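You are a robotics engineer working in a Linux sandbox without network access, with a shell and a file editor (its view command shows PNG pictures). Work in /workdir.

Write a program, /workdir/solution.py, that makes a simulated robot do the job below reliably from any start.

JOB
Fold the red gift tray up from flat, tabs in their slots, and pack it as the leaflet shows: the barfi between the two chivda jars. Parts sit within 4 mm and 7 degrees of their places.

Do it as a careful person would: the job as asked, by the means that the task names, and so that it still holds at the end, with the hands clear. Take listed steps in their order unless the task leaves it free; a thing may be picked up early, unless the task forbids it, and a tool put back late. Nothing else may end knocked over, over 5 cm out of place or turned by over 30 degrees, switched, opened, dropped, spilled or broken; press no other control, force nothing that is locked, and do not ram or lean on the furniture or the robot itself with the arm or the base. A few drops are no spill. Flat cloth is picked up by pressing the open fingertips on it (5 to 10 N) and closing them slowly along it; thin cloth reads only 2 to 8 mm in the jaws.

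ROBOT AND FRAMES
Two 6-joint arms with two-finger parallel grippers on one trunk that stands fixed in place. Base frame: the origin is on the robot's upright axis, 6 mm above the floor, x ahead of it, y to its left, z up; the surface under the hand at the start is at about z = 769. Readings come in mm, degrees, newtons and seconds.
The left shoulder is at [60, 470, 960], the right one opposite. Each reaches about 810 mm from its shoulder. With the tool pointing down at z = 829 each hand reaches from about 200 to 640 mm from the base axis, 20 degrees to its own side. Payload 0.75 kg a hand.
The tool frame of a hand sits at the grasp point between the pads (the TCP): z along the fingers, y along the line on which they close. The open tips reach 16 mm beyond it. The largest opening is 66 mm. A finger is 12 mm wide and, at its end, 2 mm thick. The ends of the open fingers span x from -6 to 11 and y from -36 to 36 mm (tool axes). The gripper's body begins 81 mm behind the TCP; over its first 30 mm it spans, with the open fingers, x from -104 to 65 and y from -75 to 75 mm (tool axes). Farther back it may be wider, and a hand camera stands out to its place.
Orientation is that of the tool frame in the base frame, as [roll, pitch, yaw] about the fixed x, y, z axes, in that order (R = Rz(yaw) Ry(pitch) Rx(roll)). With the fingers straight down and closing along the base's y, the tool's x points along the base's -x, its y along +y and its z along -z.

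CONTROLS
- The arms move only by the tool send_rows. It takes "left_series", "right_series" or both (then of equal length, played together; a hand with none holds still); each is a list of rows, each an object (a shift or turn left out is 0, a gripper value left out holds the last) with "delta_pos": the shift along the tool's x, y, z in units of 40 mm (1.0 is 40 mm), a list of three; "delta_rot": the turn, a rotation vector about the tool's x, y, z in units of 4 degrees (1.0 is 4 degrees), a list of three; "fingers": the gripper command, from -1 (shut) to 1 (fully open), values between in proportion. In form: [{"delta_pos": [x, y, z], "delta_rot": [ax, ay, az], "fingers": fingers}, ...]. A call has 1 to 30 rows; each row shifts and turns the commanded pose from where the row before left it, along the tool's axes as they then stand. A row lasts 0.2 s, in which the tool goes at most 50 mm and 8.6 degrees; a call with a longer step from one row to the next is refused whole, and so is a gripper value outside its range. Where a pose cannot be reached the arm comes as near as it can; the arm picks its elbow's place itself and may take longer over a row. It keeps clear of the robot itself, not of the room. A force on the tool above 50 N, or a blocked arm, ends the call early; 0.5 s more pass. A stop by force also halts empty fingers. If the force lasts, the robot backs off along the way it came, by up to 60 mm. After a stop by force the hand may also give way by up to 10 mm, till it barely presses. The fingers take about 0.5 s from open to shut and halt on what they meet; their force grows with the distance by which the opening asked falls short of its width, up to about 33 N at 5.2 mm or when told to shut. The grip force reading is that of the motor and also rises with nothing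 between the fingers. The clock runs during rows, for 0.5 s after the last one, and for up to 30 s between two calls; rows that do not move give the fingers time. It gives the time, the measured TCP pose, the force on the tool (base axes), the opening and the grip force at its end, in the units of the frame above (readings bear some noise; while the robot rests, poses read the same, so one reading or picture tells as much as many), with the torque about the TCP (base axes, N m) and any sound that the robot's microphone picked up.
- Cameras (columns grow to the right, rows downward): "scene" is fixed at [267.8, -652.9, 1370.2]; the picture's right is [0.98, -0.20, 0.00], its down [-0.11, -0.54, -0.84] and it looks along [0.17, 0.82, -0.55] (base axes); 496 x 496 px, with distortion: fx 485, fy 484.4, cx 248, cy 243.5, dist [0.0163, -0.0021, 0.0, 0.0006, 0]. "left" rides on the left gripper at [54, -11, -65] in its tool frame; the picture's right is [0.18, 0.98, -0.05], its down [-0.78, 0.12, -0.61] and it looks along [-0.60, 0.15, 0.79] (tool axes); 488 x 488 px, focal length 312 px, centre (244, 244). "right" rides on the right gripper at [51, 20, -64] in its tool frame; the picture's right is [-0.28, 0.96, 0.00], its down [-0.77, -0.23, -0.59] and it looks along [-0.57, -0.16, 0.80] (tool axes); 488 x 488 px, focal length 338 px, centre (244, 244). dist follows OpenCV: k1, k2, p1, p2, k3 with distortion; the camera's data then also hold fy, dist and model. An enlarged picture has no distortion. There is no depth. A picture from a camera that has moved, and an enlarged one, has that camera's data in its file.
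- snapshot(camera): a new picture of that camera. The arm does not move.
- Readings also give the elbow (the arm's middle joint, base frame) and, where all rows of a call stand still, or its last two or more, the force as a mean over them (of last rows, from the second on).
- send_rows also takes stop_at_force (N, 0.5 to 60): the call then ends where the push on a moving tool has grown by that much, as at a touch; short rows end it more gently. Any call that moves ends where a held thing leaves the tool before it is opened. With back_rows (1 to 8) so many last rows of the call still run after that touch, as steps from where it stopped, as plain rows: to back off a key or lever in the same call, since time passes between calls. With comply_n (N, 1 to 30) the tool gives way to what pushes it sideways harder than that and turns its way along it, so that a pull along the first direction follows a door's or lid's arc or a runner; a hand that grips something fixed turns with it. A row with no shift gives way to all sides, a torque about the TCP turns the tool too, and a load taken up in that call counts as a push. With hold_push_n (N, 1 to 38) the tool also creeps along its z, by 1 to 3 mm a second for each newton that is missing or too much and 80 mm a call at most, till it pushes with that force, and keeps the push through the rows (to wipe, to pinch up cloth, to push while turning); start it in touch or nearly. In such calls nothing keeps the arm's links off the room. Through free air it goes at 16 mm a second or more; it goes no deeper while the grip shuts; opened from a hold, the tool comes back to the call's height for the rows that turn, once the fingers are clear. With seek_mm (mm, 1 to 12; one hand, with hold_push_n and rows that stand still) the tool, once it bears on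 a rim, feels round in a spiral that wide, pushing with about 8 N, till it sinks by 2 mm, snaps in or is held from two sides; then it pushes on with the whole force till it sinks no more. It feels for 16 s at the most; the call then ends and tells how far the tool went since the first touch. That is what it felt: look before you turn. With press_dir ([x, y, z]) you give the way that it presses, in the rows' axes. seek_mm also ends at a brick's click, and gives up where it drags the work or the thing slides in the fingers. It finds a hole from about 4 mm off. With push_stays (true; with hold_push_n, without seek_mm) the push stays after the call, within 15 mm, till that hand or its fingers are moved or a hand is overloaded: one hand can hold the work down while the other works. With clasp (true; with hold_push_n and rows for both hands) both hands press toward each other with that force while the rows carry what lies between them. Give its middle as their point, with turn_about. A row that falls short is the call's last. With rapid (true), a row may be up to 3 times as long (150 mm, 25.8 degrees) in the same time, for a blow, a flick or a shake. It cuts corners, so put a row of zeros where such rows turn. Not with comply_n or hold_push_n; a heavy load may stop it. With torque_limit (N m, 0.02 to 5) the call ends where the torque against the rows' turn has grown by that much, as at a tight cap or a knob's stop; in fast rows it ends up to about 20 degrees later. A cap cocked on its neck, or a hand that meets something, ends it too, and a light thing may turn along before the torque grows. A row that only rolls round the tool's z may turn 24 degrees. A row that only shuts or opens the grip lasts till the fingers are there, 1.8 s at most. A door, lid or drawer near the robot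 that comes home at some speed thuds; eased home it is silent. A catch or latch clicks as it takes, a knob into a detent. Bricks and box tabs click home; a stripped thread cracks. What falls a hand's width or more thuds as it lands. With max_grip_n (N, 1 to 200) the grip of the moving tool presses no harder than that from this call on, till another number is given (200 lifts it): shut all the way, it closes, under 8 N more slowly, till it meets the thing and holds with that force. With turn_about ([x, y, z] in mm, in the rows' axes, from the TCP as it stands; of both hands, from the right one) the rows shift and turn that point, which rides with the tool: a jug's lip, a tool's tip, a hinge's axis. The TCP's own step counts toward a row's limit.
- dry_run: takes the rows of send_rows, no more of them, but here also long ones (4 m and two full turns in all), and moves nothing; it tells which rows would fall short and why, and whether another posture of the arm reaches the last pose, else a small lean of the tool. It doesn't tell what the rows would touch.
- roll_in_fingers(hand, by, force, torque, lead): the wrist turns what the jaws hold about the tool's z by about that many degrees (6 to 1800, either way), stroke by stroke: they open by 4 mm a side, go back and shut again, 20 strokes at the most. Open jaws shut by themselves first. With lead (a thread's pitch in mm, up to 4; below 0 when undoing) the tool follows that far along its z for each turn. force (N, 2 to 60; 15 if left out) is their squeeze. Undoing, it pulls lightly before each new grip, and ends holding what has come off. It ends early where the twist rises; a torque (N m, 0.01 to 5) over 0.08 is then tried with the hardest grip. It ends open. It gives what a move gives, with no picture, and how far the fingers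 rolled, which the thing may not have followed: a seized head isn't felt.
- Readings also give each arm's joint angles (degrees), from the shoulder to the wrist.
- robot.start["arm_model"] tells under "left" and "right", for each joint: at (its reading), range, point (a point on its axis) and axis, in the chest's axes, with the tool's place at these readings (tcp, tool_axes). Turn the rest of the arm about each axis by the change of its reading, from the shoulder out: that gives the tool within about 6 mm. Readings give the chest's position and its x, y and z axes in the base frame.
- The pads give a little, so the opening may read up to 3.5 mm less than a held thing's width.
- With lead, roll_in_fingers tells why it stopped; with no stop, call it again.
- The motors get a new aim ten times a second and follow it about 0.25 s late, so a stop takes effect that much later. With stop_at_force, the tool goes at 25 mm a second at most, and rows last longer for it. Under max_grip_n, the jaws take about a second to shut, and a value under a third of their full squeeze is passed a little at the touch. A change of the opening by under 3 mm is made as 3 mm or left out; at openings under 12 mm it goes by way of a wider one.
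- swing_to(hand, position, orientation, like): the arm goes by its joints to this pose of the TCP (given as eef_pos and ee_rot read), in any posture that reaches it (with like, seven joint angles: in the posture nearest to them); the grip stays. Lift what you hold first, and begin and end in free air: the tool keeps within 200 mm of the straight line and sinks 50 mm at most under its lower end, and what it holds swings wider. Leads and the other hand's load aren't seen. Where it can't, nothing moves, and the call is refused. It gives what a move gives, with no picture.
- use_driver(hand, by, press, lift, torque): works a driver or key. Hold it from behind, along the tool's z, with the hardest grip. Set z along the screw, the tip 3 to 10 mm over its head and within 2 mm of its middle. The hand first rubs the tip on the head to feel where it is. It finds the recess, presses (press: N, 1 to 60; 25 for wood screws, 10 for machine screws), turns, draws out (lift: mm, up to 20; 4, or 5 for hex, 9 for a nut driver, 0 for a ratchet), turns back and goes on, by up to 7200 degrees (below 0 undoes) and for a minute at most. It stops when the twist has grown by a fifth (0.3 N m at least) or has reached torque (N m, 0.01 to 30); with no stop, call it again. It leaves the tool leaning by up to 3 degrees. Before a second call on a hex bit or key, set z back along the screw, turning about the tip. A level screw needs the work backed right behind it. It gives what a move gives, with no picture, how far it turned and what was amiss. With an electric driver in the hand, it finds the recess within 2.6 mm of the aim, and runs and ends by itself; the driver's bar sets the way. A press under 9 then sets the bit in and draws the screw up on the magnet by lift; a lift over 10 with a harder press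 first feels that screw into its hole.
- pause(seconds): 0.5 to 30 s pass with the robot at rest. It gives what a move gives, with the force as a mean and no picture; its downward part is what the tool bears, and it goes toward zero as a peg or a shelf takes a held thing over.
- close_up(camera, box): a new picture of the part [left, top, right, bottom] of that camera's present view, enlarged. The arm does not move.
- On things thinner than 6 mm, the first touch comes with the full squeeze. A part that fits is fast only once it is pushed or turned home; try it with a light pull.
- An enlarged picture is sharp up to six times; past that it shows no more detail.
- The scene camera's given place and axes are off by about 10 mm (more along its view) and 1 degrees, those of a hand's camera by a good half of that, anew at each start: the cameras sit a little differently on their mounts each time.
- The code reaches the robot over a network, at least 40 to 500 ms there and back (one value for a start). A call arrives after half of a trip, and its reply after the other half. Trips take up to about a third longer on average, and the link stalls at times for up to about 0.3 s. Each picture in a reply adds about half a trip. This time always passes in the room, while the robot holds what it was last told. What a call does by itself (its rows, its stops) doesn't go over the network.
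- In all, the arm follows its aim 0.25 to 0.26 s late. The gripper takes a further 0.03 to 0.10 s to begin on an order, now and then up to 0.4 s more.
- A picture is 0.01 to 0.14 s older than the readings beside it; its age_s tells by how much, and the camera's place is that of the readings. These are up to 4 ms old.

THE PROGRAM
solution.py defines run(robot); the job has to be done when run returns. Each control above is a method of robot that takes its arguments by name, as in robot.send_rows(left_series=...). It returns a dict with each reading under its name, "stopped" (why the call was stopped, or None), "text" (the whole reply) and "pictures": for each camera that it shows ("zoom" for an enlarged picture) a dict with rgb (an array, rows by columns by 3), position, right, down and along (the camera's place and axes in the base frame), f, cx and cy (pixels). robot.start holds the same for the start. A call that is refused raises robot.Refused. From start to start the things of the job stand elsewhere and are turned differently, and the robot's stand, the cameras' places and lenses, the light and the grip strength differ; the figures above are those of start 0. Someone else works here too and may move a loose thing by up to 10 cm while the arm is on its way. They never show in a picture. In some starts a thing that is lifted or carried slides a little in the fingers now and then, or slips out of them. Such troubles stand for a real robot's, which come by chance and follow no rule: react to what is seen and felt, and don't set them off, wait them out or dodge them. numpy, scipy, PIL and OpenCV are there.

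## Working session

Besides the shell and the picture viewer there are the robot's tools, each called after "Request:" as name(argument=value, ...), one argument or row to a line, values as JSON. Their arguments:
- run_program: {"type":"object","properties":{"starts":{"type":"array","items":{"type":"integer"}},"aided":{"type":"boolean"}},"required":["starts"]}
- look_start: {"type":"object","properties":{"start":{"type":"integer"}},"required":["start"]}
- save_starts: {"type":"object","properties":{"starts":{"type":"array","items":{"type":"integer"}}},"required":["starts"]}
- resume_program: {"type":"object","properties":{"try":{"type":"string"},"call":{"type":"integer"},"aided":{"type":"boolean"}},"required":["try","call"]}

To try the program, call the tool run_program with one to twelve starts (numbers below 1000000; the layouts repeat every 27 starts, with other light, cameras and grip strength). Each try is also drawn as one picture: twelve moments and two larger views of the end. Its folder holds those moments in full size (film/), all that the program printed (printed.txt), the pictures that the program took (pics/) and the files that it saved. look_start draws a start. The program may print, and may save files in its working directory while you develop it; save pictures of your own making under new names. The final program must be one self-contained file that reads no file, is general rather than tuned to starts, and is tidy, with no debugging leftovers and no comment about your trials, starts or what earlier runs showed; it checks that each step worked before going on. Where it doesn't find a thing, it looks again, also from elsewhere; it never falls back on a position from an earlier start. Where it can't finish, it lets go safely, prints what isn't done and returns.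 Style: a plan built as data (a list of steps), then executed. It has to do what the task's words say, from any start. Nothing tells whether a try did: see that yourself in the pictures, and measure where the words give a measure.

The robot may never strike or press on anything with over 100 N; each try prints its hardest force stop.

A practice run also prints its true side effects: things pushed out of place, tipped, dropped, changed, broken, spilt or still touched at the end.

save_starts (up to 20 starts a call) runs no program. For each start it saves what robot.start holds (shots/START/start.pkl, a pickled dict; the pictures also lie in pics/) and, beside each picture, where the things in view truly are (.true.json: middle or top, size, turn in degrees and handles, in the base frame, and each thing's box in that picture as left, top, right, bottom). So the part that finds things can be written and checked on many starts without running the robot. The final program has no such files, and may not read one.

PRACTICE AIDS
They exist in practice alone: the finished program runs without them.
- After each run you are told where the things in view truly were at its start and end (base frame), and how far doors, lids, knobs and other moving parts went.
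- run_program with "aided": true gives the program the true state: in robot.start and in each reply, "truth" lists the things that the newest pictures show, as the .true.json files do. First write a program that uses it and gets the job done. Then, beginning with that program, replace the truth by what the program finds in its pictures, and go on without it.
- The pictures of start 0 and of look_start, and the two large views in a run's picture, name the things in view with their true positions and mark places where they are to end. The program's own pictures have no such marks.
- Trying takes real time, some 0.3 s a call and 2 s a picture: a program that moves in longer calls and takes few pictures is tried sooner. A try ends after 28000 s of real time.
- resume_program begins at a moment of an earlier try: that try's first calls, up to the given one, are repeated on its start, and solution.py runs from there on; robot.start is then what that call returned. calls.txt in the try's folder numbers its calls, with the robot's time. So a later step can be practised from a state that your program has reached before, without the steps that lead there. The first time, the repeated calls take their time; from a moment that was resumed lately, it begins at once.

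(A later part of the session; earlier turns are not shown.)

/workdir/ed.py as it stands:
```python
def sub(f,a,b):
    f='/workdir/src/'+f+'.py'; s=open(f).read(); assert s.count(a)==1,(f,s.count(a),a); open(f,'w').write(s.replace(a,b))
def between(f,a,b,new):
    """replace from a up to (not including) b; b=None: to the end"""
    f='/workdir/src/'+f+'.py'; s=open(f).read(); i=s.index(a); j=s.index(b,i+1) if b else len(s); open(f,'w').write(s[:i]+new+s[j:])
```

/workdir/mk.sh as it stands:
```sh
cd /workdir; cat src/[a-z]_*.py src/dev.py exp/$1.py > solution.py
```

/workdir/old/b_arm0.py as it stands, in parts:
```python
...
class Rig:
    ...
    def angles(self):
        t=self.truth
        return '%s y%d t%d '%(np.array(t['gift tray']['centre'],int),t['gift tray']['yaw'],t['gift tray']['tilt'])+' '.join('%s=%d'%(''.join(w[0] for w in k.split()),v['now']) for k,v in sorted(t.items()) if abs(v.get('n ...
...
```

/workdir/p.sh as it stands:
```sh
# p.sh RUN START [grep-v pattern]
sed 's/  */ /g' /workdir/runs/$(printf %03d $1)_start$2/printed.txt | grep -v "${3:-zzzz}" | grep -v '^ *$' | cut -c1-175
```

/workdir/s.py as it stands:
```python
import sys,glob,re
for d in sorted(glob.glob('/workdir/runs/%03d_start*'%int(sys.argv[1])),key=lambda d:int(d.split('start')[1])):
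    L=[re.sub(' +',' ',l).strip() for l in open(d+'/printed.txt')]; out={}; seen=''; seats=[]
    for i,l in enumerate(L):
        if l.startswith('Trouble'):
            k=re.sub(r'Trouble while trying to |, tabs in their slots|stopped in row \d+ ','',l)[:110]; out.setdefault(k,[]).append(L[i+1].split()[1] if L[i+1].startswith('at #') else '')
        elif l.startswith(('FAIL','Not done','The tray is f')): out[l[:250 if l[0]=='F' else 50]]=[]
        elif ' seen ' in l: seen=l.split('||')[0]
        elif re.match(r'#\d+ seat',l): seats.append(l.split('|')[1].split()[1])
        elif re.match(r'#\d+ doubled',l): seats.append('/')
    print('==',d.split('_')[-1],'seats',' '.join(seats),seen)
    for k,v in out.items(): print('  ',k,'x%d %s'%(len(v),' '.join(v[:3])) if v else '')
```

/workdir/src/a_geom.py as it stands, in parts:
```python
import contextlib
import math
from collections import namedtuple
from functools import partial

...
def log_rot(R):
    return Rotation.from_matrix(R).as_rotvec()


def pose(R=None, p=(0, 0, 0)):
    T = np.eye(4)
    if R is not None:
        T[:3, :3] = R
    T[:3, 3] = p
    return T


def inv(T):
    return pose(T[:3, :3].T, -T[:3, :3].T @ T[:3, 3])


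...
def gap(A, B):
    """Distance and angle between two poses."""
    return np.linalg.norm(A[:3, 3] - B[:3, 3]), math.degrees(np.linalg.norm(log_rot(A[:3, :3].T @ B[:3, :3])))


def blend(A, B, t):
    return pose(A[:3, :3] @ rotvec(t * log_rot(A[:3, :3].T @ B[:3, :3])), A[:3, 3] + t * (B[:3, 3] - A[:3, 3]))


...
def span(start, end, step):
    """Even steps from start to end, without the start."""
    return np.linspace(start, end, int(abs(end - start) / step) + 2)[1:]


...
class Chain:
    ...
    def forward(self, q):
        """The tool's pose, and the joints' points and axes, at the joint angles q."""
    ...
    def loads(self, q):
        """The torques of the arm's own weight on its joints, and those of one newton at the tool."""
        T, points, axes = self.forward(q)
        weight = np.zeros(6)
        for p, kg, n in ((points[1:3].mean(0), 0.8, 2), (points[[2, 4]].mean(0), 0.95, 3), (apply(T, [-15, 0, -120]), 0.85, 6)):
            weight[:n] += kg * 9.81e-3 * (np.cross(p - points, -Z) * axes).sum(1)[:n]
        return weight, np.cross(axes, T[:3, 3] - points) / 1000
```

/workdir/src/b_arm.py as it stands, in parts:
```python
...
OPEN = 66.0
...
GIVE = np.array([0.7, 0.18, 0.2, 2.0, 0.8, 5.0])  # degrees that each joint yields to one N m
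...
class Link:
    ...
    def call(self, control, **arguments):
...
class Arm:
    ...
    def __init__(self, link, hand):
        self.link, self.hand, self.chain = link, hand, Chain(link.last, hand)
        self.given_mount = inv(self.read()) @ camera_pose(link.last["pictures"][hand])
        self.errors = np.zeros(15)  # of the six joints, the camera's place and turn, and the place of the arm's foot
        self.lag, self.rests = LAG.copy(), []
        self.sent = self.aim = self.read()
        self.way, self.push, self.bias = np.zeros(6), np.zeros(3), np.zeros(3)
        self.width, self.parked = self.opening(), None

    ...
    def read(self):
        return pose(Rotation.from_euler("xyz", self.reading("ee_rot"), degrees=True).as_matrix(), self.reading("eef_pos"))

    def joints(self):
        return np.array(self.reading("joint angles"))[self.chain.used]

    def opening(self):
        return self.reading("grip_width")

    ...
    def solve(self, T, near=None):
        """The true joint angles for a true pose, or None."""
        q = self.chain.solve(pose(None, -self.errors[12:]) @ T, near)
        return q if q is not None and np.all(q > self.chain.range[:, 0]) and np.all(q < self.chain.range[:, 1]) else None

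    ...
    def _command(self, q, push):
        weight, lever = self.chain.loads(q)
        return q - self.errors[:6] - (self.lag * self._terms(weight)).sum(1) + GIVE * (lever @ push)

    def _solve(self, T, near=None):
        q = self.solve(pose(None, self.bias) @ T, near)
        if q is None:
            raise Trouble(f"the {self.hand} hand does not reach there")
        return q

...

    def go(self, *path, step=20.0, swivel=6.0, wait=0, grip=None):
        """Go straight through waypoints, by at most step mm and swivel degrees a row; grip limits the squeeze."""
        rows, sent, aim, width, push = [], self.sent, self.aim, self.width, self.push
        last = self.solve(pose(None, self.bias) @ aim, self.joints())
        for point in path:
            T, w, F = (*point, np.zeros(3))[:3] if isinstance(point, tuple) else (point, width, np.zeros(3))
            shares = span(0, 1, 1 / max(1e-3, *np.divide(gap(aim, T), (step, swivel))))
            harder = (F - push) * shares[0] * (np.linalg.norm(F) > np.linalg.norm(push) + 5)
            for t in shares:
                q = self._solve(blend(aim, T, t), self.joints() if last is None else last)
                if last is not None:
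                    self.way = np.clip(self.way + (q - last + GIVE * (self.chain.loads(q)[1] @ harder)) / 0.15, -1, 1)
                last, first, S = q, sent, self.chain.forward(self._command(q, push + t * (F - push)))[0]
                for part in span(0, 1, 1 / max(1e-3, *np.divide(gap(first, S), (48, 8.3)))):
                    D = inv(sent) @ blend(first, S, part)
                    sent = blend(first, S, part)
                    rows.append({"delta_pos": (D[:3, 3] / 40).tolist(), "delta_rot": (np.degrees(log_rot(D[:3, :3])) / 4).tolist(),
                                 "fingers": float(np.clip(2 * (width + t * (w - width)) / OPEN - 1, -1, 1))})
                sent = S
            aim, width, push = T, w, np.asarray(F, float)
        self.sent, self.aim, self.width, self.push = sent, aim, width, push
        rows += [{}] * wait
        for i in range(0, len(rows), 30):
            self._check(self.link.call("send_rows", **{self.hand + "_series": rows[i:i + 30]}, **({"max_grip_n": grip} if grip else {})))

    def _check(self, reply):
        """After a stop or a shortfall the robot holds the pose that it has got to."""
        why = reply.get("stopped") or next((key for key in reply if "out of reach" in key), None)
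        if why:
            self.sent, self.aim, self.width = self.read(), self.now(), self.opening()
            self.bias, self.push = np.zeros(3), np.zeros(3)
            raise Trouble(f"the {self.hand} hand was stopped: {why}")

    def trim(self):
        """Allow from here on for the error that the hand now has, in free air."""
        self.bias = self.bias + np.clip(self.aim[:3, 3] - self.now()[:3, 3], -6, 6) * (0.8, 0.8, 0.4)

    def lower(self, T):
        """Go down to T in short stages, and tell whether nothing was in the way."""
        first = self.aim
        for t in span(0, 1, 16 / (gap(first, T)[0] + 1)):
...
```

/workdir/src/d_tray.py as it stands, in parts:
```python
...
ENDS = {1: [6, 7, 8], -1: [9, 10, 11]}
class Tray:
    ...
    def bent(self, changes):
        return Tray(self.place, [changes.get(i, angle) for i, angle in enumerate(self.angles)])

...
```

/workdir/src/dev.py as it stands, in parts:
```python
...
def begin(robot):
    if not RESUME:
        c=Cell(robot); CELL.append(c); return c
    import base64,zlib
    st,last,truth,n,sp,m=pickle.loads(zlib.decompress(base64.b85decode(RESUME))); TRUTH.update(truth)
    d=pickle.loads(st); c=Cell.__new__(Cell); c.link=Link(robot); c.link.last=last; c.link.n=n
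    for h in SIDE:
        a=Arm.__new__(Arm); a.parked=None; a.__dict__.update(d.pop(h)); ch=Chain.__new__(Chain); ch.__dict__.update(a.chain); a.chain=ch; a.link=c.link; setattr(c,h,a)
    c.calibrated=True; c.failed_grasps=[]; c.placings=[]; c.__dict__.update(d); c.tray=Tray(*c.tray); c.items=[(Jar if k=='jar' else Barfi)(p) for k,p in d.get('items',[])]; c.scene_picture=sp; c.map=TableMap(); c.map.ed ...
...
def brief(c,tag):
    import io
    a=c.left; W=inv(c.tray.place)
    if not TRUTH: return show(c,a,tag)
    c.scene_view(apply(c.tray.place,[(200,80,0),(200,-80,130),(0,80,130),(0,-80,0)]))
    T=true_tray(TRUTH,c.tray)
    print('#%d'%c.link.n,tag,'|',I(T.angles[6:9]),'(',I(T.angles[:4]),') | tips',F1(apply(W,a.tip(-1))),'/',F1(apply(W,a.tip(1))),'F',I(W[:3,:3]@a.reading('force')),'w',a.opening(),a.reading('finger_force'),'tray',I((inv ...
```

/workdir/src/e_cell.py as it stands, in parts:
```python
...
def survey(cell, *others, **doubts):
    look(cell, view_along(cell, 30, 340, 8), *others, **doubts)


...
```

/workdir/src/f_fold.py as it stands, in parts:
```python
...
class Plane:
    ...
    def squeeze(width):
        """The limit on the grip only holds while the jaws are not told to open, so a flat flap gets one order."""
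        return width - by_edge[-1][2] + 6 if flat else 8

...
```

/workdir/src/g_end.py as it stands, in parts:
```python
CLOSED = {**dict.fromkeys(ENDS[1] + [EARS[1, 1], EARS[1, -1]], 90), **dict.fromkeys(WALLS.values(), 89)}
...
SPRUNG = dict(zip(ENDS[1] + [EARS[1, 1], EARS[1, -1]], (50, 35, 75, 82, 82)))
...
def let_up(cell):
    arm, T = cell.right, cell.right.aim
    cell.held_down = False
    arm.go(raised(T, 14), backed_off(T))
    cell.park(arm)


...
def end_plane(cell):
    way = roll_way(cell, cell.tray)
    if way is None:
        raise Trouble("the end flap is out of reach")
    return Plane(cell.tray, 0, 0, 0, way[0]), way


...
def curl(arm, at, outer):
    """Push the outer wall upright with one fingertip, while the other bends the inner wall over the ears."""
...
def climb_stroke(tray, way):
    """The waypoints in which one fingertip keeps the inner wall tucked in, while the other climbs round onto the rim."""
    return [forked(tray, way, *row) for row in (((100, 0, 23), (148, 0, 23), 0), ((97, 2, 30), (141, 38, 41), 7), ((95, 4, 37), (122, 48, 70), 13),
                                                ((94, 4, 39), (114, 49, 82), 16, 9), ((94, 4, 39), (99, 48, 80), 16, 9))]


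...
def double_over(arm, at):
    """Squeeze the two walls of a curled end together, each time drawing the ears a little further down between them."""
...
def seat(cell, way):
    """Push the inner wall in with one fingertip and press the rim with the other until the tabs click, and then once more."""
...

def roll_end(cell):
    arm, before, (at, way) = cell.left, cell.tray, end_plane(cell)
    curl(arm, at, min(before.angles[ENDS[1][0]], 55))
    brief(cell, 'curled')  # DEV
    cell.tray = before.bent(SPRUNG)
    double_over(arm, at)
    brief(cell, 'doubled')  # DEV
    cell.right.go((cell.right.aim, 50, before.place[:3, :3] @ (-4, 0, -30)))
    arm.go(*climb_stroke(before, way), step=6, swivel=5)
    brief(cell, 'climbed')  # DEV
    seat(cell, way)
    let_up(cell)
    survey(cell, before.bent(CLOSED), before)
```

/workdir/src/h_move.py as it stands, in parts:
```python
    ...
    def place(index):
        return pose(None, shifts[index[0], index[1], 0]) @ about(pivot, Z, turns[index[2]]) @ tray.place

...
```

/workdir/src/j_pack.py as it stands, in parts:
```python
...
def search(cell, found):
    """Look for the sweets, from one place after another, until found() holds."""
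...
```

Request:
resume_program(
  try="082_start27",
  call=198,
  aided=true,
)

```text
start 27: the program ran to its end; ended at 580 s after 116 calls; force stops 0; side effects: none; picture: runs/085_start27/film.png
truly, at the start (base frame, mm): gift tray middle [483.0, 211.0, 771.0], turned -60.0 degrees; barfi pack middle [573.0, -141.0, 796.0], turned 17.0 degrees; chivda jar middle [385.0, -188.0, 805.0], turned 149.0 degrees; chivda jar middle [486.0, -158.0, 805.0], turned -61.0 degrees; gift tray front wall middle [396.0, 161.0, 771.0], turned to 0.0 degrees (shut 90.0, open 0.0); gift tray left front ear middle [329.0, 280.0, 771.0], turned to 0.0 degrees (shut 90.0, open 0.0); snack board middle [477.0, -167.0, 774.0], turned -65.0 degrees; gift tray right front ear middle [465.0, 44.0, 771.0], turned to 0.0 degrees (shut 90.0, open 0.0); gift tray left outer wall middle [413.0, 332.0, 771.0], turned to 0.0 degrees (shut 90.0, open 0.0); gift tray left wall top middle [396.0, 363.0, 771.0], turned to 0.0 degrees (shut 90.0, open 0.0); gift tray left inner wall middle [379.0, 392.0, 771.0], turned to 0.0 degrees (shut 90.0, open 0.0); gift tray right outer wall middle [553.0, 90.0, 771.0], turned to 0.0 degrees (shut 90.0, open 0.0)
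truly, at the end (base frame, mm): gift tray middle [452.0, 175.0, 771.0], turned -93.0 degrees; barfi pack middle [573.0, -141.0, 796.0], turned 17.0 degrees; chivda jar middle [385.0, -188.0, 805.0], turned 149.0 degrees; chivda jar middle [486.0, -158.0, 805.0], turned -61.0 degrees; gift tray left wall top middle [456.0, 280.0, 833.0], turned to 93.6 degrees (shut 90.0, open 0.0); gift tray left inner wall middle [456.0, 276.0, 802.0], turned to 85.7 degrees (shut 90.0, open 0.0); gift tray left outer wall middle [457.0, 283.0, 802.0], turned to 89.6 degrees (shut 90.0, open 0.0); gift tray left front ear middle [417.0, 281.0, 802.0], turned to 89.6 degrees (shut 90.0, open 0.0); gift tray back wall middle [522.0, 171.0, 802.0], turned to 87.4 degrees (shut 90.0, open 0.0); gift tray front wall middle [381.0, 178.0, 802.0], turned to 87.2 degrees (shut 90.0, open 0.0); gift tray right back ear middle [521.0, 36.0, 801.0], turned to -8.2 degrees (shut 90.0, open 0.0); gift tray right front ear middle [373.0, 42.0, 801.0], turned to -4.4 degrees (shut 90.0, open 0.0); gift tray right outer wall middle [446.0, 35.0, 771.0], turned to -0.0 degrees (shut 90.0, open 0.0); gift tray right wall top middle [444.0, 0.0, 771.0], turned to 1.0 degrees (shut 90.0, open 0.0); gift tray right inner wall middle [443.0, -34.0, 771.0], turned to 0.4 degrees (shut 90.0, open 0.0); snack board middle [477.0, -167.0, 774.0], turned -65.0 degrees
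truly, parts that move: gift tray front wall turns from 90 (shut) to 0 (open) degrees: 0 at the start, 0 to 87.2 on the way, 87.2 at the end; gift tray left front ear turns from 90 (shut) to 0 (open) degrees: 0 at the start, 0 to 104.1 on the way, 89.6 at the end; gift tray right front ear turns from 90 (shut) to 0 (open) degrees: 0 at the start, -4.5 to 0 on the way, -4.4 at the end; gift tray left outer wall turns from 90 (shut) to 0 (open) degrees: 0 at the start, 0 to 94.7 on the way, 89.6 at the end; gift tray left wall top turns from 90 (shut) to 0 (open) degrees: 0 at the start, -0.8 to 95.1 on the way, 93.6 at the end; gift tray left inner wall turns from 90 (shut) to 0 (open) degrees: 0 at the start, 0 to 123.1 on the way, 85.7 at the end; gift tray right outer wall turns from 90 (shut) to 0 (open) degrees: 0 at the start, 0 to 1.2 on the way, -0 at the end; gift tray right wall top turns from 90 (shut) to 0 (open) degrees: 0.1 at the start, 0.1 to 1.1 on the way, 1 at the end
```

```bash
cd /workdir && sh p.sh 85 27 | awk '!/double_over/ || NR%2' | head -90
```

```text
#202 taken | 2 5 35 ( 74 82 74 74 ) | tips 206.6 -0.6 33.1 / 208.0 -0.6 31.6 F 1 -8 -5 w 2.0 31.1 tray 0 1 0
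#204 overbent | 8 12 105 ( 74 82 74 74 ) | tips 154.9 -0.8 44.7 / 156.5 -0.8 45.8 F 5 8 2 w 2.0 31.3 tray 0 1 0
#206 upright | 85 -1 31 ( 71 76 88 88 ) | tips 94.9 -0.8 109.8 / 96.7 -0.8 110.7 F 9 10 1 w 2.0 30.8 tray 0 1 1
#211 t403 look at 445 188 92 | 71 77 75 76 -5 -9 38 3 47 -1 0 2 | ex 98 2 52 6 || err -0.2 -0.5 0.0 -0.2 | 71 76 74 74 -3 -8 42 -1 46 0 0 0
#215 swept | 90 5 75 ( 69 75 90 90 ) | tips 72.3 -0.9 80.3 / 110.0 -0.8 40.0 F 3 6 3 w 55.2 0.9 tray 0 1 0
#217 curled | 91 4 88 ( 70 75 91 92 ) | tips 61.1 -2.0 70.6 / 109.0 -2.6 36.4 F 10 15 25 w 58.8 5.9 tray 0 0 0
 #218 l double_over tips 60.7 -2.2 68.2 / 112.9 -3.5 31.9 err 2.2 -2.8 12.5 F 6 6 32 w 63.6 5.8
 #220 l double_over tips 64.7 -3.9 60.7 / 113.3 -5.3 33.5 err 2.6 -4.3 13.8 F 6 7 19 w 55.7 3.0
 #222 l double_over tips 65.9 -5.6 52.2 / 109.3 -6.4 33.0 err -1.2 -5.6 13.3 F 4 6 18 w 47.5 2.9
 #224 l double_over tips 69.3 -6.1 46.7 / 111.3 -6.6 29.5 err 0.6 -5.9 9.9 F 3 6 12 w 45.4 2.3
 #226 l double_over tips 74.1 -5.0 38.0 / 109.0 -5.3 26.4 err -0.4 -4.9 6.0 F 2 1 12 w 36.8 23.7
 #228 l double_over tips 80.1 -3.5 28.0 / 109.5 -3.5 20.9 err -0.5 -3.3 0.9 F 1 1 8 w 30.2 3.1
 #230 l double_over tips 91.5 0.6 18.8 / 109.2 0.6 17.2 err -1.4 0.6 -2.8 F 2 6 2 w 17.8 1.6
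#232 doubled | 90 58 122 ( 83 83 90 90 ) | tips 99.9 0.7 17.7 / 108.4 0.6 17.0 F 2 4 0 w 8.5 30.8 tray -1 0 0
#243 t460 look at 441 184 91 | 77 83 81 79 -6 -9 50 35 67 -2 0 4 | ex 99 2 99 2 99 2 91 3 99 2 66 7 || err -0.1 0.4 0.0 -0.3 | 76 83 76 82 -4 -8 50 28 73 0 0 0
> hold the tray down
 glance 0.98 0.02 0.5 0.0
> close one end, tabs in their slots
#252 swept | 85 26 69 ( 72 81 89 89 ) | tips 73.8 -1.7 79.5 / 111.3 -1.1 39.3 F 3 5 4 w 55.0 0.5 tray -1 1 0
 STOPPED stopped in row 5 (left hand): the held thing left the tool; the commanded pose is now the measured one
Trouble while trying to close one end, tabs in their slots: the left hand was stopped: stopped in row 5 (left hand): the held thing left the tool; the commanded pose is now th
 at #253 [('roll_end', 1260), ('curl', 1182), ('go', 344)]
#264 t497 look at 447 178 88 | 74 81 78 78 -5 -9 50 34 58 -1 0 4 | ex 99 2 99 2 99 2 91 3 99 2 56 11 || err 0.4 -0.1 0.0 0.0 | 73 80 74 80 -4 -8 51 18 72 0 1 0
> hold the tray down
 glance 0.98 0.02 0.2 0.0
> close one end, tabs in their slots
#273 swept | 85 19 71 ( 70 78 88 88 ) | tips 74.9 -0.9 80.2 / 112.5 -0.3 39.8 F 5 7 3 w 55.2 0.6 tray 0 0 0
#275 curled | 94 8 82 ( 71 78 102 112 ) | tips 57.8 -0.5 69.0 / 106.5 -1.0 34.4 F 6 11 19 w 59.8 7.4 tray 0 0 0
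 #277 l double_over tips 63.6 -0.7 65.2 / 108.4 -1.5 32.9 err 1.6 -1.0 10.5 F 3 6 28 w 55.2 27.6
 #279 l double_over tips 70.8 -1.3 56.8 / 108.5 -2.3 33.1 err 4.4 -1.7 8.8 F 4 5 15 w 44.5 25.1
 #281 l double_over tips 74.8 -2.3 42.7 / 108.4 -2.9 27.8 err 3.1 -2.3 5.2 F 3 5 7 w 36.7 28.7
 #283 l double_over tips 80.5 -1.4 35.0 / 108.2 -1.7 25.1 err 3.4 -1.4 2.9 F 0 -1 4 w 29.4 30.8
 #285 l double_over tips 93.4 0.2 22.5 / 108.0 0.1 18.8 err 6.4 0.0 -3.7 F 2 3 6 w 15.0 31.2
 #287 l double_over tips 99.2 1.4 18.6 / 108.0 1.3 17.7 err 2.7 1.2 -2.9 F 4 4 1 w 8.8 28.9
#288 doubled | 90 58 122 ( 83 83 90 90 ) | tips 99.2 1.4 18.6 / 108.0 1.3 17.7 F 4 4 1 w 8.8 28.9 tray -1 0 0
#291 climbed | 90 59 120 ( 83 83 90 90 ) | tips 94.5 -2.7 40.3 / 100.6 -46.8 81.8 F -15 -4 -4 w 60.9 0.3 tray -1 -1 0
 HEARD click, click
#299 seat 15 42 | 89 84 95 ( 84 84 90 90 ) | tips 93.0 0.7 34.6 / 100.1 -45.3 65.6 F -19 -8 33 w 55.9 9.9 tray -1 -1 0
#307 seat 6 42 | 90 95 85 ( 87 87 90 90 ) | tips 92.0 2.2 33.3 / 99.5 -44.3 64.4 F -7 -2 37 w 56.4 11.7 tray -1 0 0
#314 t579 look at 445 171 87 | 88 88 90 90 -6 -9 90 90 90 -2 0 4 | ex 96 2 99 2 95 2 || err -0.9 0.4 0.0 0.7 | 87 87 90 90 -4 -8 90 94 86 0 1 0
True
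```

```bash
cd /workdir && python3 - <<'E'
from ed import *
between('b_arm','    def go(self','    def _check','''    def go(self, *path, step=20.0, swivel=6.0, wait=0, grip=None):
        """Go straight through waypoints, by at most step mm and swivel degrees a row; grip limits the squeeze."""
        commands, sent, aim, width, push = [], self.sent, self.aim, self.width, self.push
        last = self.solve(pose(None, self.bias) @ aim, self.joints())
        for point in path:
            T, w, F = (*point, np.zeros(3))[:3] if isinstance(point, tuple) else (point, width, np.zeros(3))
            shares = span(0, 1, 1 / max(1e-3, *np.divide(gap(aim, T), (step, swivel))))
            harder = (F - push) * shares[0] * (np.linalg.norm(F) > np.linalg.norm(push) + 5)
            for t in shares:
                q = self._solve(blend(aim, T, t), self.joints() if last is None else last)
                if last is not None:
                    self.way = np.clip(self.way + (q - last + GIVE * (self.chain.loads(q)[1] @ harder)) / 0.15, -1, 1)
                S = self.chain.forward(self._command(q, push + t * (F - push)))[0]
                fingers = {"fingers": float(np.clip(2 * (width + t * (w - width)) / OPEN - 1, -1, 1))}
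                commands += [(blend(sent, S, part), fingers) for part in span(0, 1, 1 / max(1e-3, *np.divide(gap(sent, S), (48, 8.3))))]
                last, sent = q, S
            aim, width, push = T, w, np.asarray(F, float)
        self.aim, self.width, self.push = aim, width, push
        self._send(commands + [(sent, {})] * wait, {"max_grip_n": grip} if grip else {})

    def _send(self, commands, options):
        """Send commanded poses, each with its order to the fingers, as rows."""
        while commands:
            rows = []
            for S, fingers in commands[:30]:
                D, self.sent = inv(self.sent) @ S, S
                shift, swivel = D[:3, 3] / 40, np.degrees(log_rot(D[:3, :3])) / 4
                rows.append({"delta_pos": shift.round(6).tolist(), "delta_rot": swivel.round(6).tolist(), **fingers})
            reply = self.link.call("send_rows", **{self.hand + "_series": rows}, **options)
            slip = self.may_slide and re.search(r"row (\\d+).*held thing left", reply.get("stopped") or "")
            if slip:
                self.sent, commands = self.read(), commands[min(int(slip[1]), len(commands)) - 1:]
                commands.insert(0, (blend(self.sent, commands[0][0], 0.5), commands[0][1]))
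            else:
                commands = commands[30:]
                self._check(reply)

    @contextlib.contextmanager
    def sliding(self):
        """For work in which the fingers are meant to slide over the card, so that this is no reason to stop."""
        self.may_slide = True
        try:
            yield
        finally:
            self.may_slide = False

''')
sub('b_arm',"self.width, self.parked = self.opening(), None","self.width, self.parked, self.may_slide = self.opening(), None, False")
sub('a_geom',"import math\n","import math\nimport re\n")
sub('dev',"a.parked=None;","a.parked=None; a.may_slide=False;")
between('g_end','def roll_end',None,'''def roll_end(cell):
    arm, before, (at, way) = cell.left, cell.tray, end_plane(cell)
    with arm.sliding():
        curl(arm, at, min(before.angles[ENDS[1][0]], 55))
        brief(cell, 'curled')  # DEV
        cell.tray = before.bent(SPRUNG)
        double_over(arm, at)
        brief(cell, 'doubled')  # DEV
        cell.right.go((cell.right.aim, 50, before.place[:3, :3] @ (-4, 0, -30)))
        arm.go(*climb_stroke(before, way), step=6, swivel=5)
        brief(cell, 'climbed')  # DEV
        seat(cell, way)
    let_up(cell)
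    survey(cell, before.bent(CLOSED), before)
''')
E
sh mk.sh e8; python3 -c "import solution"
```

```text
(no output)
```

Request:
run_program(
  starts=[28,29,30,33],
  aided=true,
)

```text
start 28: the program ran to its end; ended at 1417 s after 812 calls; force stops 1, the hardest at 50 N; side effects: none; picture: runs/086_start28/film.png
truly, at the start (base frame, mm): gift tray middle [449.0, 283.0, 783.0], turned -101.0 degrees; barfi pack middle [541.0, -59.0, 808.0], turned 122.0 degrees; chivda jar middle [371.0, -60.0, 817.0], turned 83.0 degrees; chivda jar middle [447.0, -70.0, 817.0], turned 178.0 degrees; snack board middle [446.0, -80.0, 787.0], turned -87.0 degrees; gift tray right inner wall middle [411.0, 77.0, 783.0], turned to 0.0 degrees (shut 90.0, open 0.0); gift tray right wall top middle [417.0, 111.0, 783.0], turned to 0.0 degrees (shut 90.0, open 0.0); gift tray right front ear middle [327.0, 167.0, 783.0], turned to 0.0 degrees (shut 90.0, open 0.0); gift tray right outer wall middle [424.0, 145.0, 783.0], turned to 0.0 degrees (shut 90.0, open 0.0); gift tray front wall middle [351.0, 301.0, 783.0], turned to 0.0 degrees (shut 90.0, open 0.0); gift tray right back ear middle [522.0, 131.0, 783.0], turned to 0.0 degrees (shut 90.0, open 0.0); gift tray left front ear middle [377.0, 435.0, 783.0], turned to 0.0 degrees (shut 90.0, open 0.0); gift tray back wall middle [548.0, 264.0, 783.0], turned to 0.0 degrees (shut 90.0, open 0.0); gift tray left outer wall middle [475.0, 420.0, 783.0], turned to 0.0 degrees (shut 90.0, open 0.0)
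truly, at the end (base frame, mm): gift tray middle [358.0, 271.0, 783.0], turned 61.0 degrees; barfi pack middle [541.0, -59.0, 808.0], turned 122.0 degrees; chivda jar middle [371.0, -60.0, 817.0], turned 83.0 degrees; chivda jar middle [447.0, -70.0, 817.0], turned 178.0 degrees; gift tray left wall top middle [307.0, 179.0, 846.0], turned to 94.9 degrees (shut 90.0, open 0.0); gift tray left back ear middle [274.0, 198.0, 814.0], turned to 89.6 degrees (shut 90.0, open 0.0); gift tray left outer wall middle [306.0, 176.0, 815.0], turned to 89.6 degrees (shut 90.0, open 0.0); gift tray left inner wall middle [309.0, 182.0, 814.0], turned to 84.4 degrees (shut 90.0, open 0.0); gift tray left front ear middle [341.0, 160.0, 814.0], turned to 89.6 degrees (shut 90.0, open 0.0); gift tray back wall middle [297.0, 305.0, 815.0], turned to 88.9 degrees (shut 90.0, open 0.0); gift tray front wall middle [419.0, 238.0, 815.0], turned to 88.5 degrees (shut 90.0, open 0.0); gift tray right back ear middle [376.0, 383.0, 814.0], turned to 86.4 degrees (shut 90.0, open 0.0); gift tray right inner wall middle [420.0, 383.0, 858.0], turned to 79.9 degrees (shut 90.0, open 0.0); gift tray right front ear middle [443.0, 346.0, 814.0], turned to 86.1 degrees (shut 90.0, open 0.0); gift tray right outer wall middle [420.0, 384.0, 807.0], turned to 50.8 degrees (shut 90.0, open 0.0); gift tray right wall top middle [430.0, 403.0, 835.0], turned to 8.7 degrees (shut 90.0, open 0.0)
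truly, parts that move: gift tray right inner wall turns from 90 (shut) to 0 (open) degrees: 0 at the start, -0.1 to 141.9 on the way, 79.9 at the end; gift tray right wall top turns from 90 (shut) to 0 (open) degrees: 0 at the start, -2.4 to 53.7 on the way, 8.7 at the end; gift tray right front ear turns from 90 (shut) to 0 (open) degrees: 0 at the start, -22.4 to 134.7 on the way, 86.1 at the end; gift tray right outer wall turns from 90 (shut) to 0 (open) degrees: 0 at the start, -1.4 to 90.5 on the way, 50.8 at the end; gift tray front wall turns from 90 (shut) to 0 (open) degrees: 0 at the start, 0 to 144.8 on the way, 88.5 at the end; gift tray right back ear turns from 90 (shut) to 0 (open) degrees: 0 at the start, -18.6 to 133.5 on the way, 86.4 at the end; gift tray left front ear turns from 90 (shut) to 0 (open) degrees: 0 at the start, -22.4 to 133.2 on the way, 89.6 at the end; gift tray back wall turns from 90 (shut) to 0 (open) degrees: 0 at the start, 0 to 145.4 on the way, 88.9 at the end

start 29: the program ran to its end; ended at 1137 s after 670 calls; force stops 0; side effects: none; picture: runs/086_start29/film.png
truly, at the start (base frame, mm): gift tray middle [487.0, 83.0, 810.0], turned -110.0 degrees; barfi pack middle [656.0, -256.0, 835.0], turned 7.0 degrees; chivda jar middle [461.0, -238.0, 844.0], turned -94.0 degrees; chivda jar middle [546.0, -239.0, 844.0], turned -97.0 degrees; gift tray right front ear middle [348.0, -12.0, 810.0], turned to 0.0 degrees (shut 90.0, open 0.0); gift tray front wall middle [392.0, 117.0, 810.0], turned to 0.0 degrees (shut 90.0, open 0.0); gift tray right outer wall middle [440.0, -49.0, 810.0], turned to 0.0 degrees (shut 90.0, open 0.0); gift tray right wall top middle [428.0, -82.0, 810.0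], turned to 0.0 degrees (shut 90.0, open 0.0); gift tray right inner wall middle [417.0, -114.0, 810.0], turned to 0.0 degrees (shut 90.0, open 0.0); gift tray left front ear middle [439.0, 244.0, 810.0], turned to 0.0 degrees (shut 90.0, open 0.0); gift tray right back ear middle [535.0, -79.0, 810.0], turned to 0.0 degrees (shut 90.0, open 0.0); gift tray back wall middle [582.0, 49.0, 810.0], turned to 0.0 degrees (shut 90.0, open 0.0); gift tray left outer wall middle [534.0, 215.0, 810.0], turned to 0.0 degrees (shut 90.0, open 0.0); gift tray left wall top middle [546.0, 248.0, 810.0], turned to 0.0 degrees (shut 90.0, open 0.0); gift tray left back ear middle [626.0, 178.0, 810.0], turned to 0.0 degrees (shut 90.0, open 0.0); gift tray left inner wall middle [557.0, 280.0, 810.0], turned to 0.0 degrees (shut 90.0, open 0.0)
truly, at the end (base frame, mm): gift tray middle [447.0, 201.0, 810.0], turned 125.0 degrees; barfi pack middle [447.0, 202.0, 827.0], turned 35.0 degrees; chivda jar middle [411.0, 252.0, 837.0], turned -107.0 degrees; chivda jar middle [480.0, 151.0, 837.0], turned -108.0 degrees; gift tray right wall top middle [387.0, 288.0, 872.0], turned to 93.7 degrees (shut 90.0, open 0.0); gift tray right outer wall middle [385.0, 290.0, 841.0], turned to 89.6 degrees (shut 90.0, open 0.0); gift tray right inner wall middle [389.0, 285.0, 841.0], turned to 85.6 degrees (shut 90.0, open 0.0); gift tray back wall middle [390.0, 162.0, 841.0], turned to 89.4 degrees (shut 90.0, open 0.0); gift tray front wall middle [504.0, 241.0, 841.0], turned to 89.4 degrees (shut 90.0, open 0.0); gift tray left wall top middle [507.0, 115.0, 872.0], turned to 94.8 degrees (shut 90.0, open 0.0); gift tray left inner wall middle [505.0, 118.0, 841.0], turned to 85.0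 degrees (shut 90.0, open 0.0); gift tray left outer wall middle [509.0, 112.0, 841.0], turned to 89.6 degrees (shut 90.0, open 0.0)
truly, parts that move: gift tray right front ear turns from 90 (shut) to 0 (open) degrees: 0 at the start, -22.4 to 133.3 on the way, 89.6 at the end; gift tray front wall turns from 90 (shut) to 0 (open) degrees: 0 at the start, 0 to 144.9 on the way, 89.4 at the end; gift tray right outer wall turns from 90 (shut) to 0 (open) degrees: 0 at the start, -1.3 to 90.5 on the way, 89.6 at the end; gift tray right wall top turns from 90 (shut) to 0 (open) degrees: 0 at the start, -1.4 to 95.1 on the way, 93.7 at the end; gift tray right inner wall turns from 90 (shut) to 0 (open) degrees: 0 at the start, -0.1 to 134.8 on the way, 85.6 at the end; gift tray left front ear turns from 90 (shut) to 0 (open) degrees: 0 at the start, -22.4 to 133.8 on the way, 89.6 at the end; gift tray right back ear turns from 90 (shut) to 0 (open) degrees: 0 at the start, -16.3 to 126.8 on the way, 89.6 at the end; gift tray back wall turns from 90 (shut) to 0 (open) degrees: 0 at the start, 0 to 144.1 on the way, 89.4 at the end

start 30: the program ran to its end; ended at 846 s after 505 calls; force stops 0; side effects: none; picture: runs/086_start30/film.png
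truly, at the start (base frame, mm): gift tray middle [374.0, 204.0, 729.0], turned -81.0 degrees; barfi pack middle [502.0, -153.0, 754.0], turned -178.0 degrees; chivda jar middle [320.0, -139.0, 764.0], turned 36.0 degrees; chivda jar middle [393.0, -166.0, 764.0], turned -110.0 degrees; snack board middle [395.0, -150.0, 733.0], turned -95.0 degrees; gift tray right inner wall middle [408.0, -3.0, 729.0], turned to 0.0 degrees (shut 90.0, open 0.0); gift tray back wall middle [474.0, 220.0, 729.0], turned to 0.0 degrees (shut 90.0, open 0.0); gift tray front wall middle [275.0, 187.0, 729.0], turned to 0.0 degrees (shut 90.0, open 0.0); gift tray right outer wall middle [397.0, 66.0, 729.0], turned to 0.0 degrees (shut 90.0, open 0.0); gift tray right wall top middle [403.0, 31.0, 729.0], turned to 0.0 degrees (shut 90.0, open 0.0); gift tray right back ear middle [494.0, 86.0, 729.0], turned to 0.0 degrees (shut 90.0, open 0.0); gift tray right front ear middle [299.0, 53.0, 729.0], turned to 0.0 degrees (shut 90.0, open 0.0); gift tray left outer wall middle [351.0, 342.0, 729.0], turned to 0.0 degrees (shut 90.0, open 0.0); gift tray left back ear middle [450.0, 354.0, 729.0], turned to 0.0 degrees (shut 90.0, open 0.0); gift tray left front ear middle [254.0, 322.0, 729.0], turned to 0.0 degrees (shut 90.0, open 0.0); gift tray left wall top middle [346.0, 376.0, 729.0], turned to 0.0 degrees (shut 90.0, open 0.0)
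truly, at the end (base frame, mm): gift tray middle [368.0, 274.0, 729.0], turned 84.0 degrees; barfi pack middle [368.0, 274.0, 747.0], turned 174.0 degrees; chivda jar middle [374.0, 334.0, 756.0], turned 96.0 degrees; chivda jar middle [361.0, 213.0, 756.0], turned -171.0 degrees; gift tray right wall top middle [380.0, 378.0, 792.0], turned to 93.8 degrees (shut 90.0, open 0.0); gift tray right back ear middle [341.0, 382.0, 760.0], turned to 89.6 degrees (shut 90.0, open 0.0); gift tray right outer wall middle [380.0, 382.0, 761.0], turned to 89.6 degrees (shut 90.0, open 0.0); gift tray right inner wall middle [379.0, 374.0, 761.0], turned to 85.6 degrees (shut 90.0, open 0.0); gift tray back wall middle [299.0, 281.0, 761.0], turned to 89.1 degrees (shut 90.0, open 0.0); gift tray right front ear middle [418.0, 374.0, 760.0], turned to 89.6 degrees (shut 90.0, open 0.0); gift tray front wall middle [438.0, 266.0, 761.0], turned to 89.1 degrees (shut 90.0, open 0.0); gift tray left wall top middle [357.0, 169.0, 792.0], turned to 94.8 degrees (shut 90.0, open 0.0); gift tray left inner wall middle [358.0, 173.0, 761.0], turned to 84.9 degrees (shut 90.0, open 0.0); gift tray left outer wall middle [357.0, 166.0, 761.0], turned to 89.6 degrees (shut 90.0, open 0.0); gift tray leaflet middle [658.0, 283.0, 851.0], turned -95.0 degrees
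truly, parts that move: gift tray right inner wall turns from 90 (shut) to 0 (open) degrees: 0 at the start, 0 to 138.6 on the way, 85.6 at the end; gift tray back wall turns from 90 (shut) to 0 (open) degrees: 0 at the start, 0 to 143.2 on the way, 89.1 at the end; gift tray front wall turns from 90 (shut) to 0 (open) degrees: 0 at the start, 0 to 144.4 on the way, 89.1 at the end; gift tray right outer wall turns from 90 (shut) to 0 (open) degrees: 0 at the start, -0.4 to 90.5 on the way, 89.6 at the end; gift tray right wall top turns from 90 (shut) to 0 (open) degrees: 0 at the start, -0.4 to 95.1 on the way, 93.8 at the end; gift tray right back ear turns from 90 (shut) to 0 (open) degrees: 0 at the start, -15.7 to 133.3 on the way, 89.6 at the end; gift tray right front ear turns from 90 (shut) to 0 (open) degrees: 0 at the start, -20.7 to 134.2 on the way, 89.6 at the end; gift tray left outer wall turns from 90 (shut) to 0 (open) degrees: 0 at the start, -0.1 to 90.9 on the way, 89.6 at the end

start 33: the program ran to its end; ended at 1058 s after 579 calls; force stops 1, the hardest at 54 N; side effects: none; picture: runs/086_start33/film.png
truly, at the start (base frame, mm): gift tray middle [396.0, 333.0, 751.0], turned -86.0 degrees; barfi pack middle [534.0, 7.0, 775.0], turned -173.0 degrees; chivda jar middle [381.0, -123.0, 785.0], turned 45.0 degrees; chivda jar middle [447.0, -74.0, 785.0], turned -130.0 degrees; snack board middle [471.0, -65.0, 754.0], turned -57.0 degrees; gift tray right inner wall middle [409.0, 124.0, 751.0], turned to 0.0 degrees (shut 90.0, open 0.0); gift tray right front ear middle [305.0, 190.0, 751.0], turned to 0.0 degrees (shut 90.0, open 0.0); gift tray front wall middle [295.0, 326.0, 751.0], turned to 0.0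 degrees (shut 90.0, open 0.0); gift tray right outer wall middle [405.0, 193.0, 751.0], turned to 0.0 degrees (shut 90.0, open 0.0); gift tray right wall top middle [407.0, 158.0, 751.0], turned to 0.0 degrees (shut 90.0, open 0.0); gift tray right back ear middle [504.0, 203.0, 751.0], turned to 0.0 degrees (shut 90.0, open 0.0); gift tray back wall middle [496.0, 339.0, 751.0], turned to 0.0 degrees (shut 90.0, open 0.0); gift tray left front ear middle [288.0, 462.0, 751.0], turned to 0.0 degrees (shut 90.0, open 0.0); gift tray left outer wall middle [386.0, 472.0, 751.0], turned to 0.0 degrees (shut 90.0, open 0.0); gift tray left wall top middle [384.0, 507.0, 751.0], turned to 0.0 degrees (shut 90.0, open 0.0); press plunger middle [615.0, -235.0, 833.0], turned 137.0 degrees
truly, at the end (base frame, mm): gift tray middle [417.0, 208.0, 751.0], turned 135.0 degrees; barfi pack middle [418.0, 209.0, 769.0], turned -134.0 degrees; chivda jar middle [461.0, 166.0, 778.0], turned 49.0 degrees; chivda jar middle [375.0, 251.0, 778.0], turned -127.0 degrees; gift tray right wall top middle [343.0, 282.0, 814.0], turned to 93.6 degrees (shut 90.0, open 0.0); gift tray back wall middle [369.0, 159.0, 783.0], turned to 89.5 degrees (shut 90.0, open 0.0); gift tray right outer wall middle [340.0, 284.0, 783.0], turned to 89.6 degrees (shut 90.0, open 0.0); gift tray right inner wall middle [345.0, 279.0, 783.0], turned to 85.7 degrees (shut 90.0, open 0.0); gift tray left back ear middle [465.0, 107.0, 782.0], turned to 89.6 degrees (shut 90.0, open 0.0); gift tray left wall top middle [492.0, 134.0, 814.0], turned to 93.9 degrees (shut 90.0, open 0.0); gift tray front wall middle [466.0, 257.0, 783.0], turned to 89.3 degrees (shut 90.0, open 0.0); gift tray left inner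 wall middle [489.0, 136.0, 783.0], turned to 85.4 degrees (shut 90.0, open 0.0); gift tray left outer wall middle [495.0, 131.0, 783.0], turned to 89.6 degrees (shut 90.0, open 0.0)
truly, parts that move: gift tray right inner wall turns from 90 (shut) to 0 (open) degrees: 0 at the start, -0.1 to 137.8 on the way, 85.7 at the end; gift tray right front ear turns from 90 (shut) to 0 (open) degrees: 0 at the start, -20.1 to 134.5 on the way, 89.6 at the end; gift tray front wall turns from 90 (shut) to 0 (open) degrees: 0 at the start, 0 to 144 on the way, 89.3 at the end; gift tray right outer wall turns from 90 (shut) to 0 (open) degrees: 0 at the start, -0.8 to 90.5 on the way, 89.6 at the end; gift tray right wall top turns from 90 (shut) to 0 (open) degrees: 0 at the start, -2.9 to 94.9 on the way, 93.6 at the end; gift tray right back ear turns from 90 (shut) to 0 (open) degrees: 0 at the start, -6.7 to 125.3 on the way, 89.6 at the end; gift tray back wall turns from 90 (shut) to 0 (open) degrees: 0 at the start, 0 to 138 on the way, 89.5 at the end; gift tray left front ear turns from 90 (shut) to 0 (open) degrees: 0 at the start, -20.1 to 132.7 on the way, 89.6 at the end
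```

```bash
cd /workdir; python3 s.py 86
```

```text
== start28 seats / 82 95 / 
   close the other end: the tray is not as expected. x4 #337 #363 #393
   close the other end: the finger has missed the rim. x1 #474
   close the other end: the end did not double over. x4 #565 #644 #724
   Not done: close the other end, tabs in their slots 
== start29 seats / / 80 94 95 95 95 / / 95 95 #669 t1134 seen b in 0.7 -0.5 y89.5 (e -0.2 0.1) | j in 61.6 1.2 (e -0.9 1.0) | j in -59.6 0.9 (e 0.3 -0.7) 
   close one end: the finger has missed the rim. x1 #259
   close the other end: the left hand was stopped: (left hand): the arm was blocked (hand on something outside);  x1 #462
   The tray is folded and packed. 
== start30 seats / 92 95 / 95 95 #504 t844 seen b in 0.0 0.2 y90.1 (e 0.0 0.2) | j in -60.8 0.9 (e 0.6 0.3) | j in 60.5 0.4 (e 0.2 0.1) 
   The tray is folded and packed. 
== start33 seats / 95 95 / 95 95 #578 t1054 seen b in 0.3 -0.6 y91.0 (e 0.3 0.8) | j in 60.9 0.4 (e 0.8 1.1) | j in -60.5 -0.6 (e 0.3 0.8) 
   The tray is folded and packed. 
```

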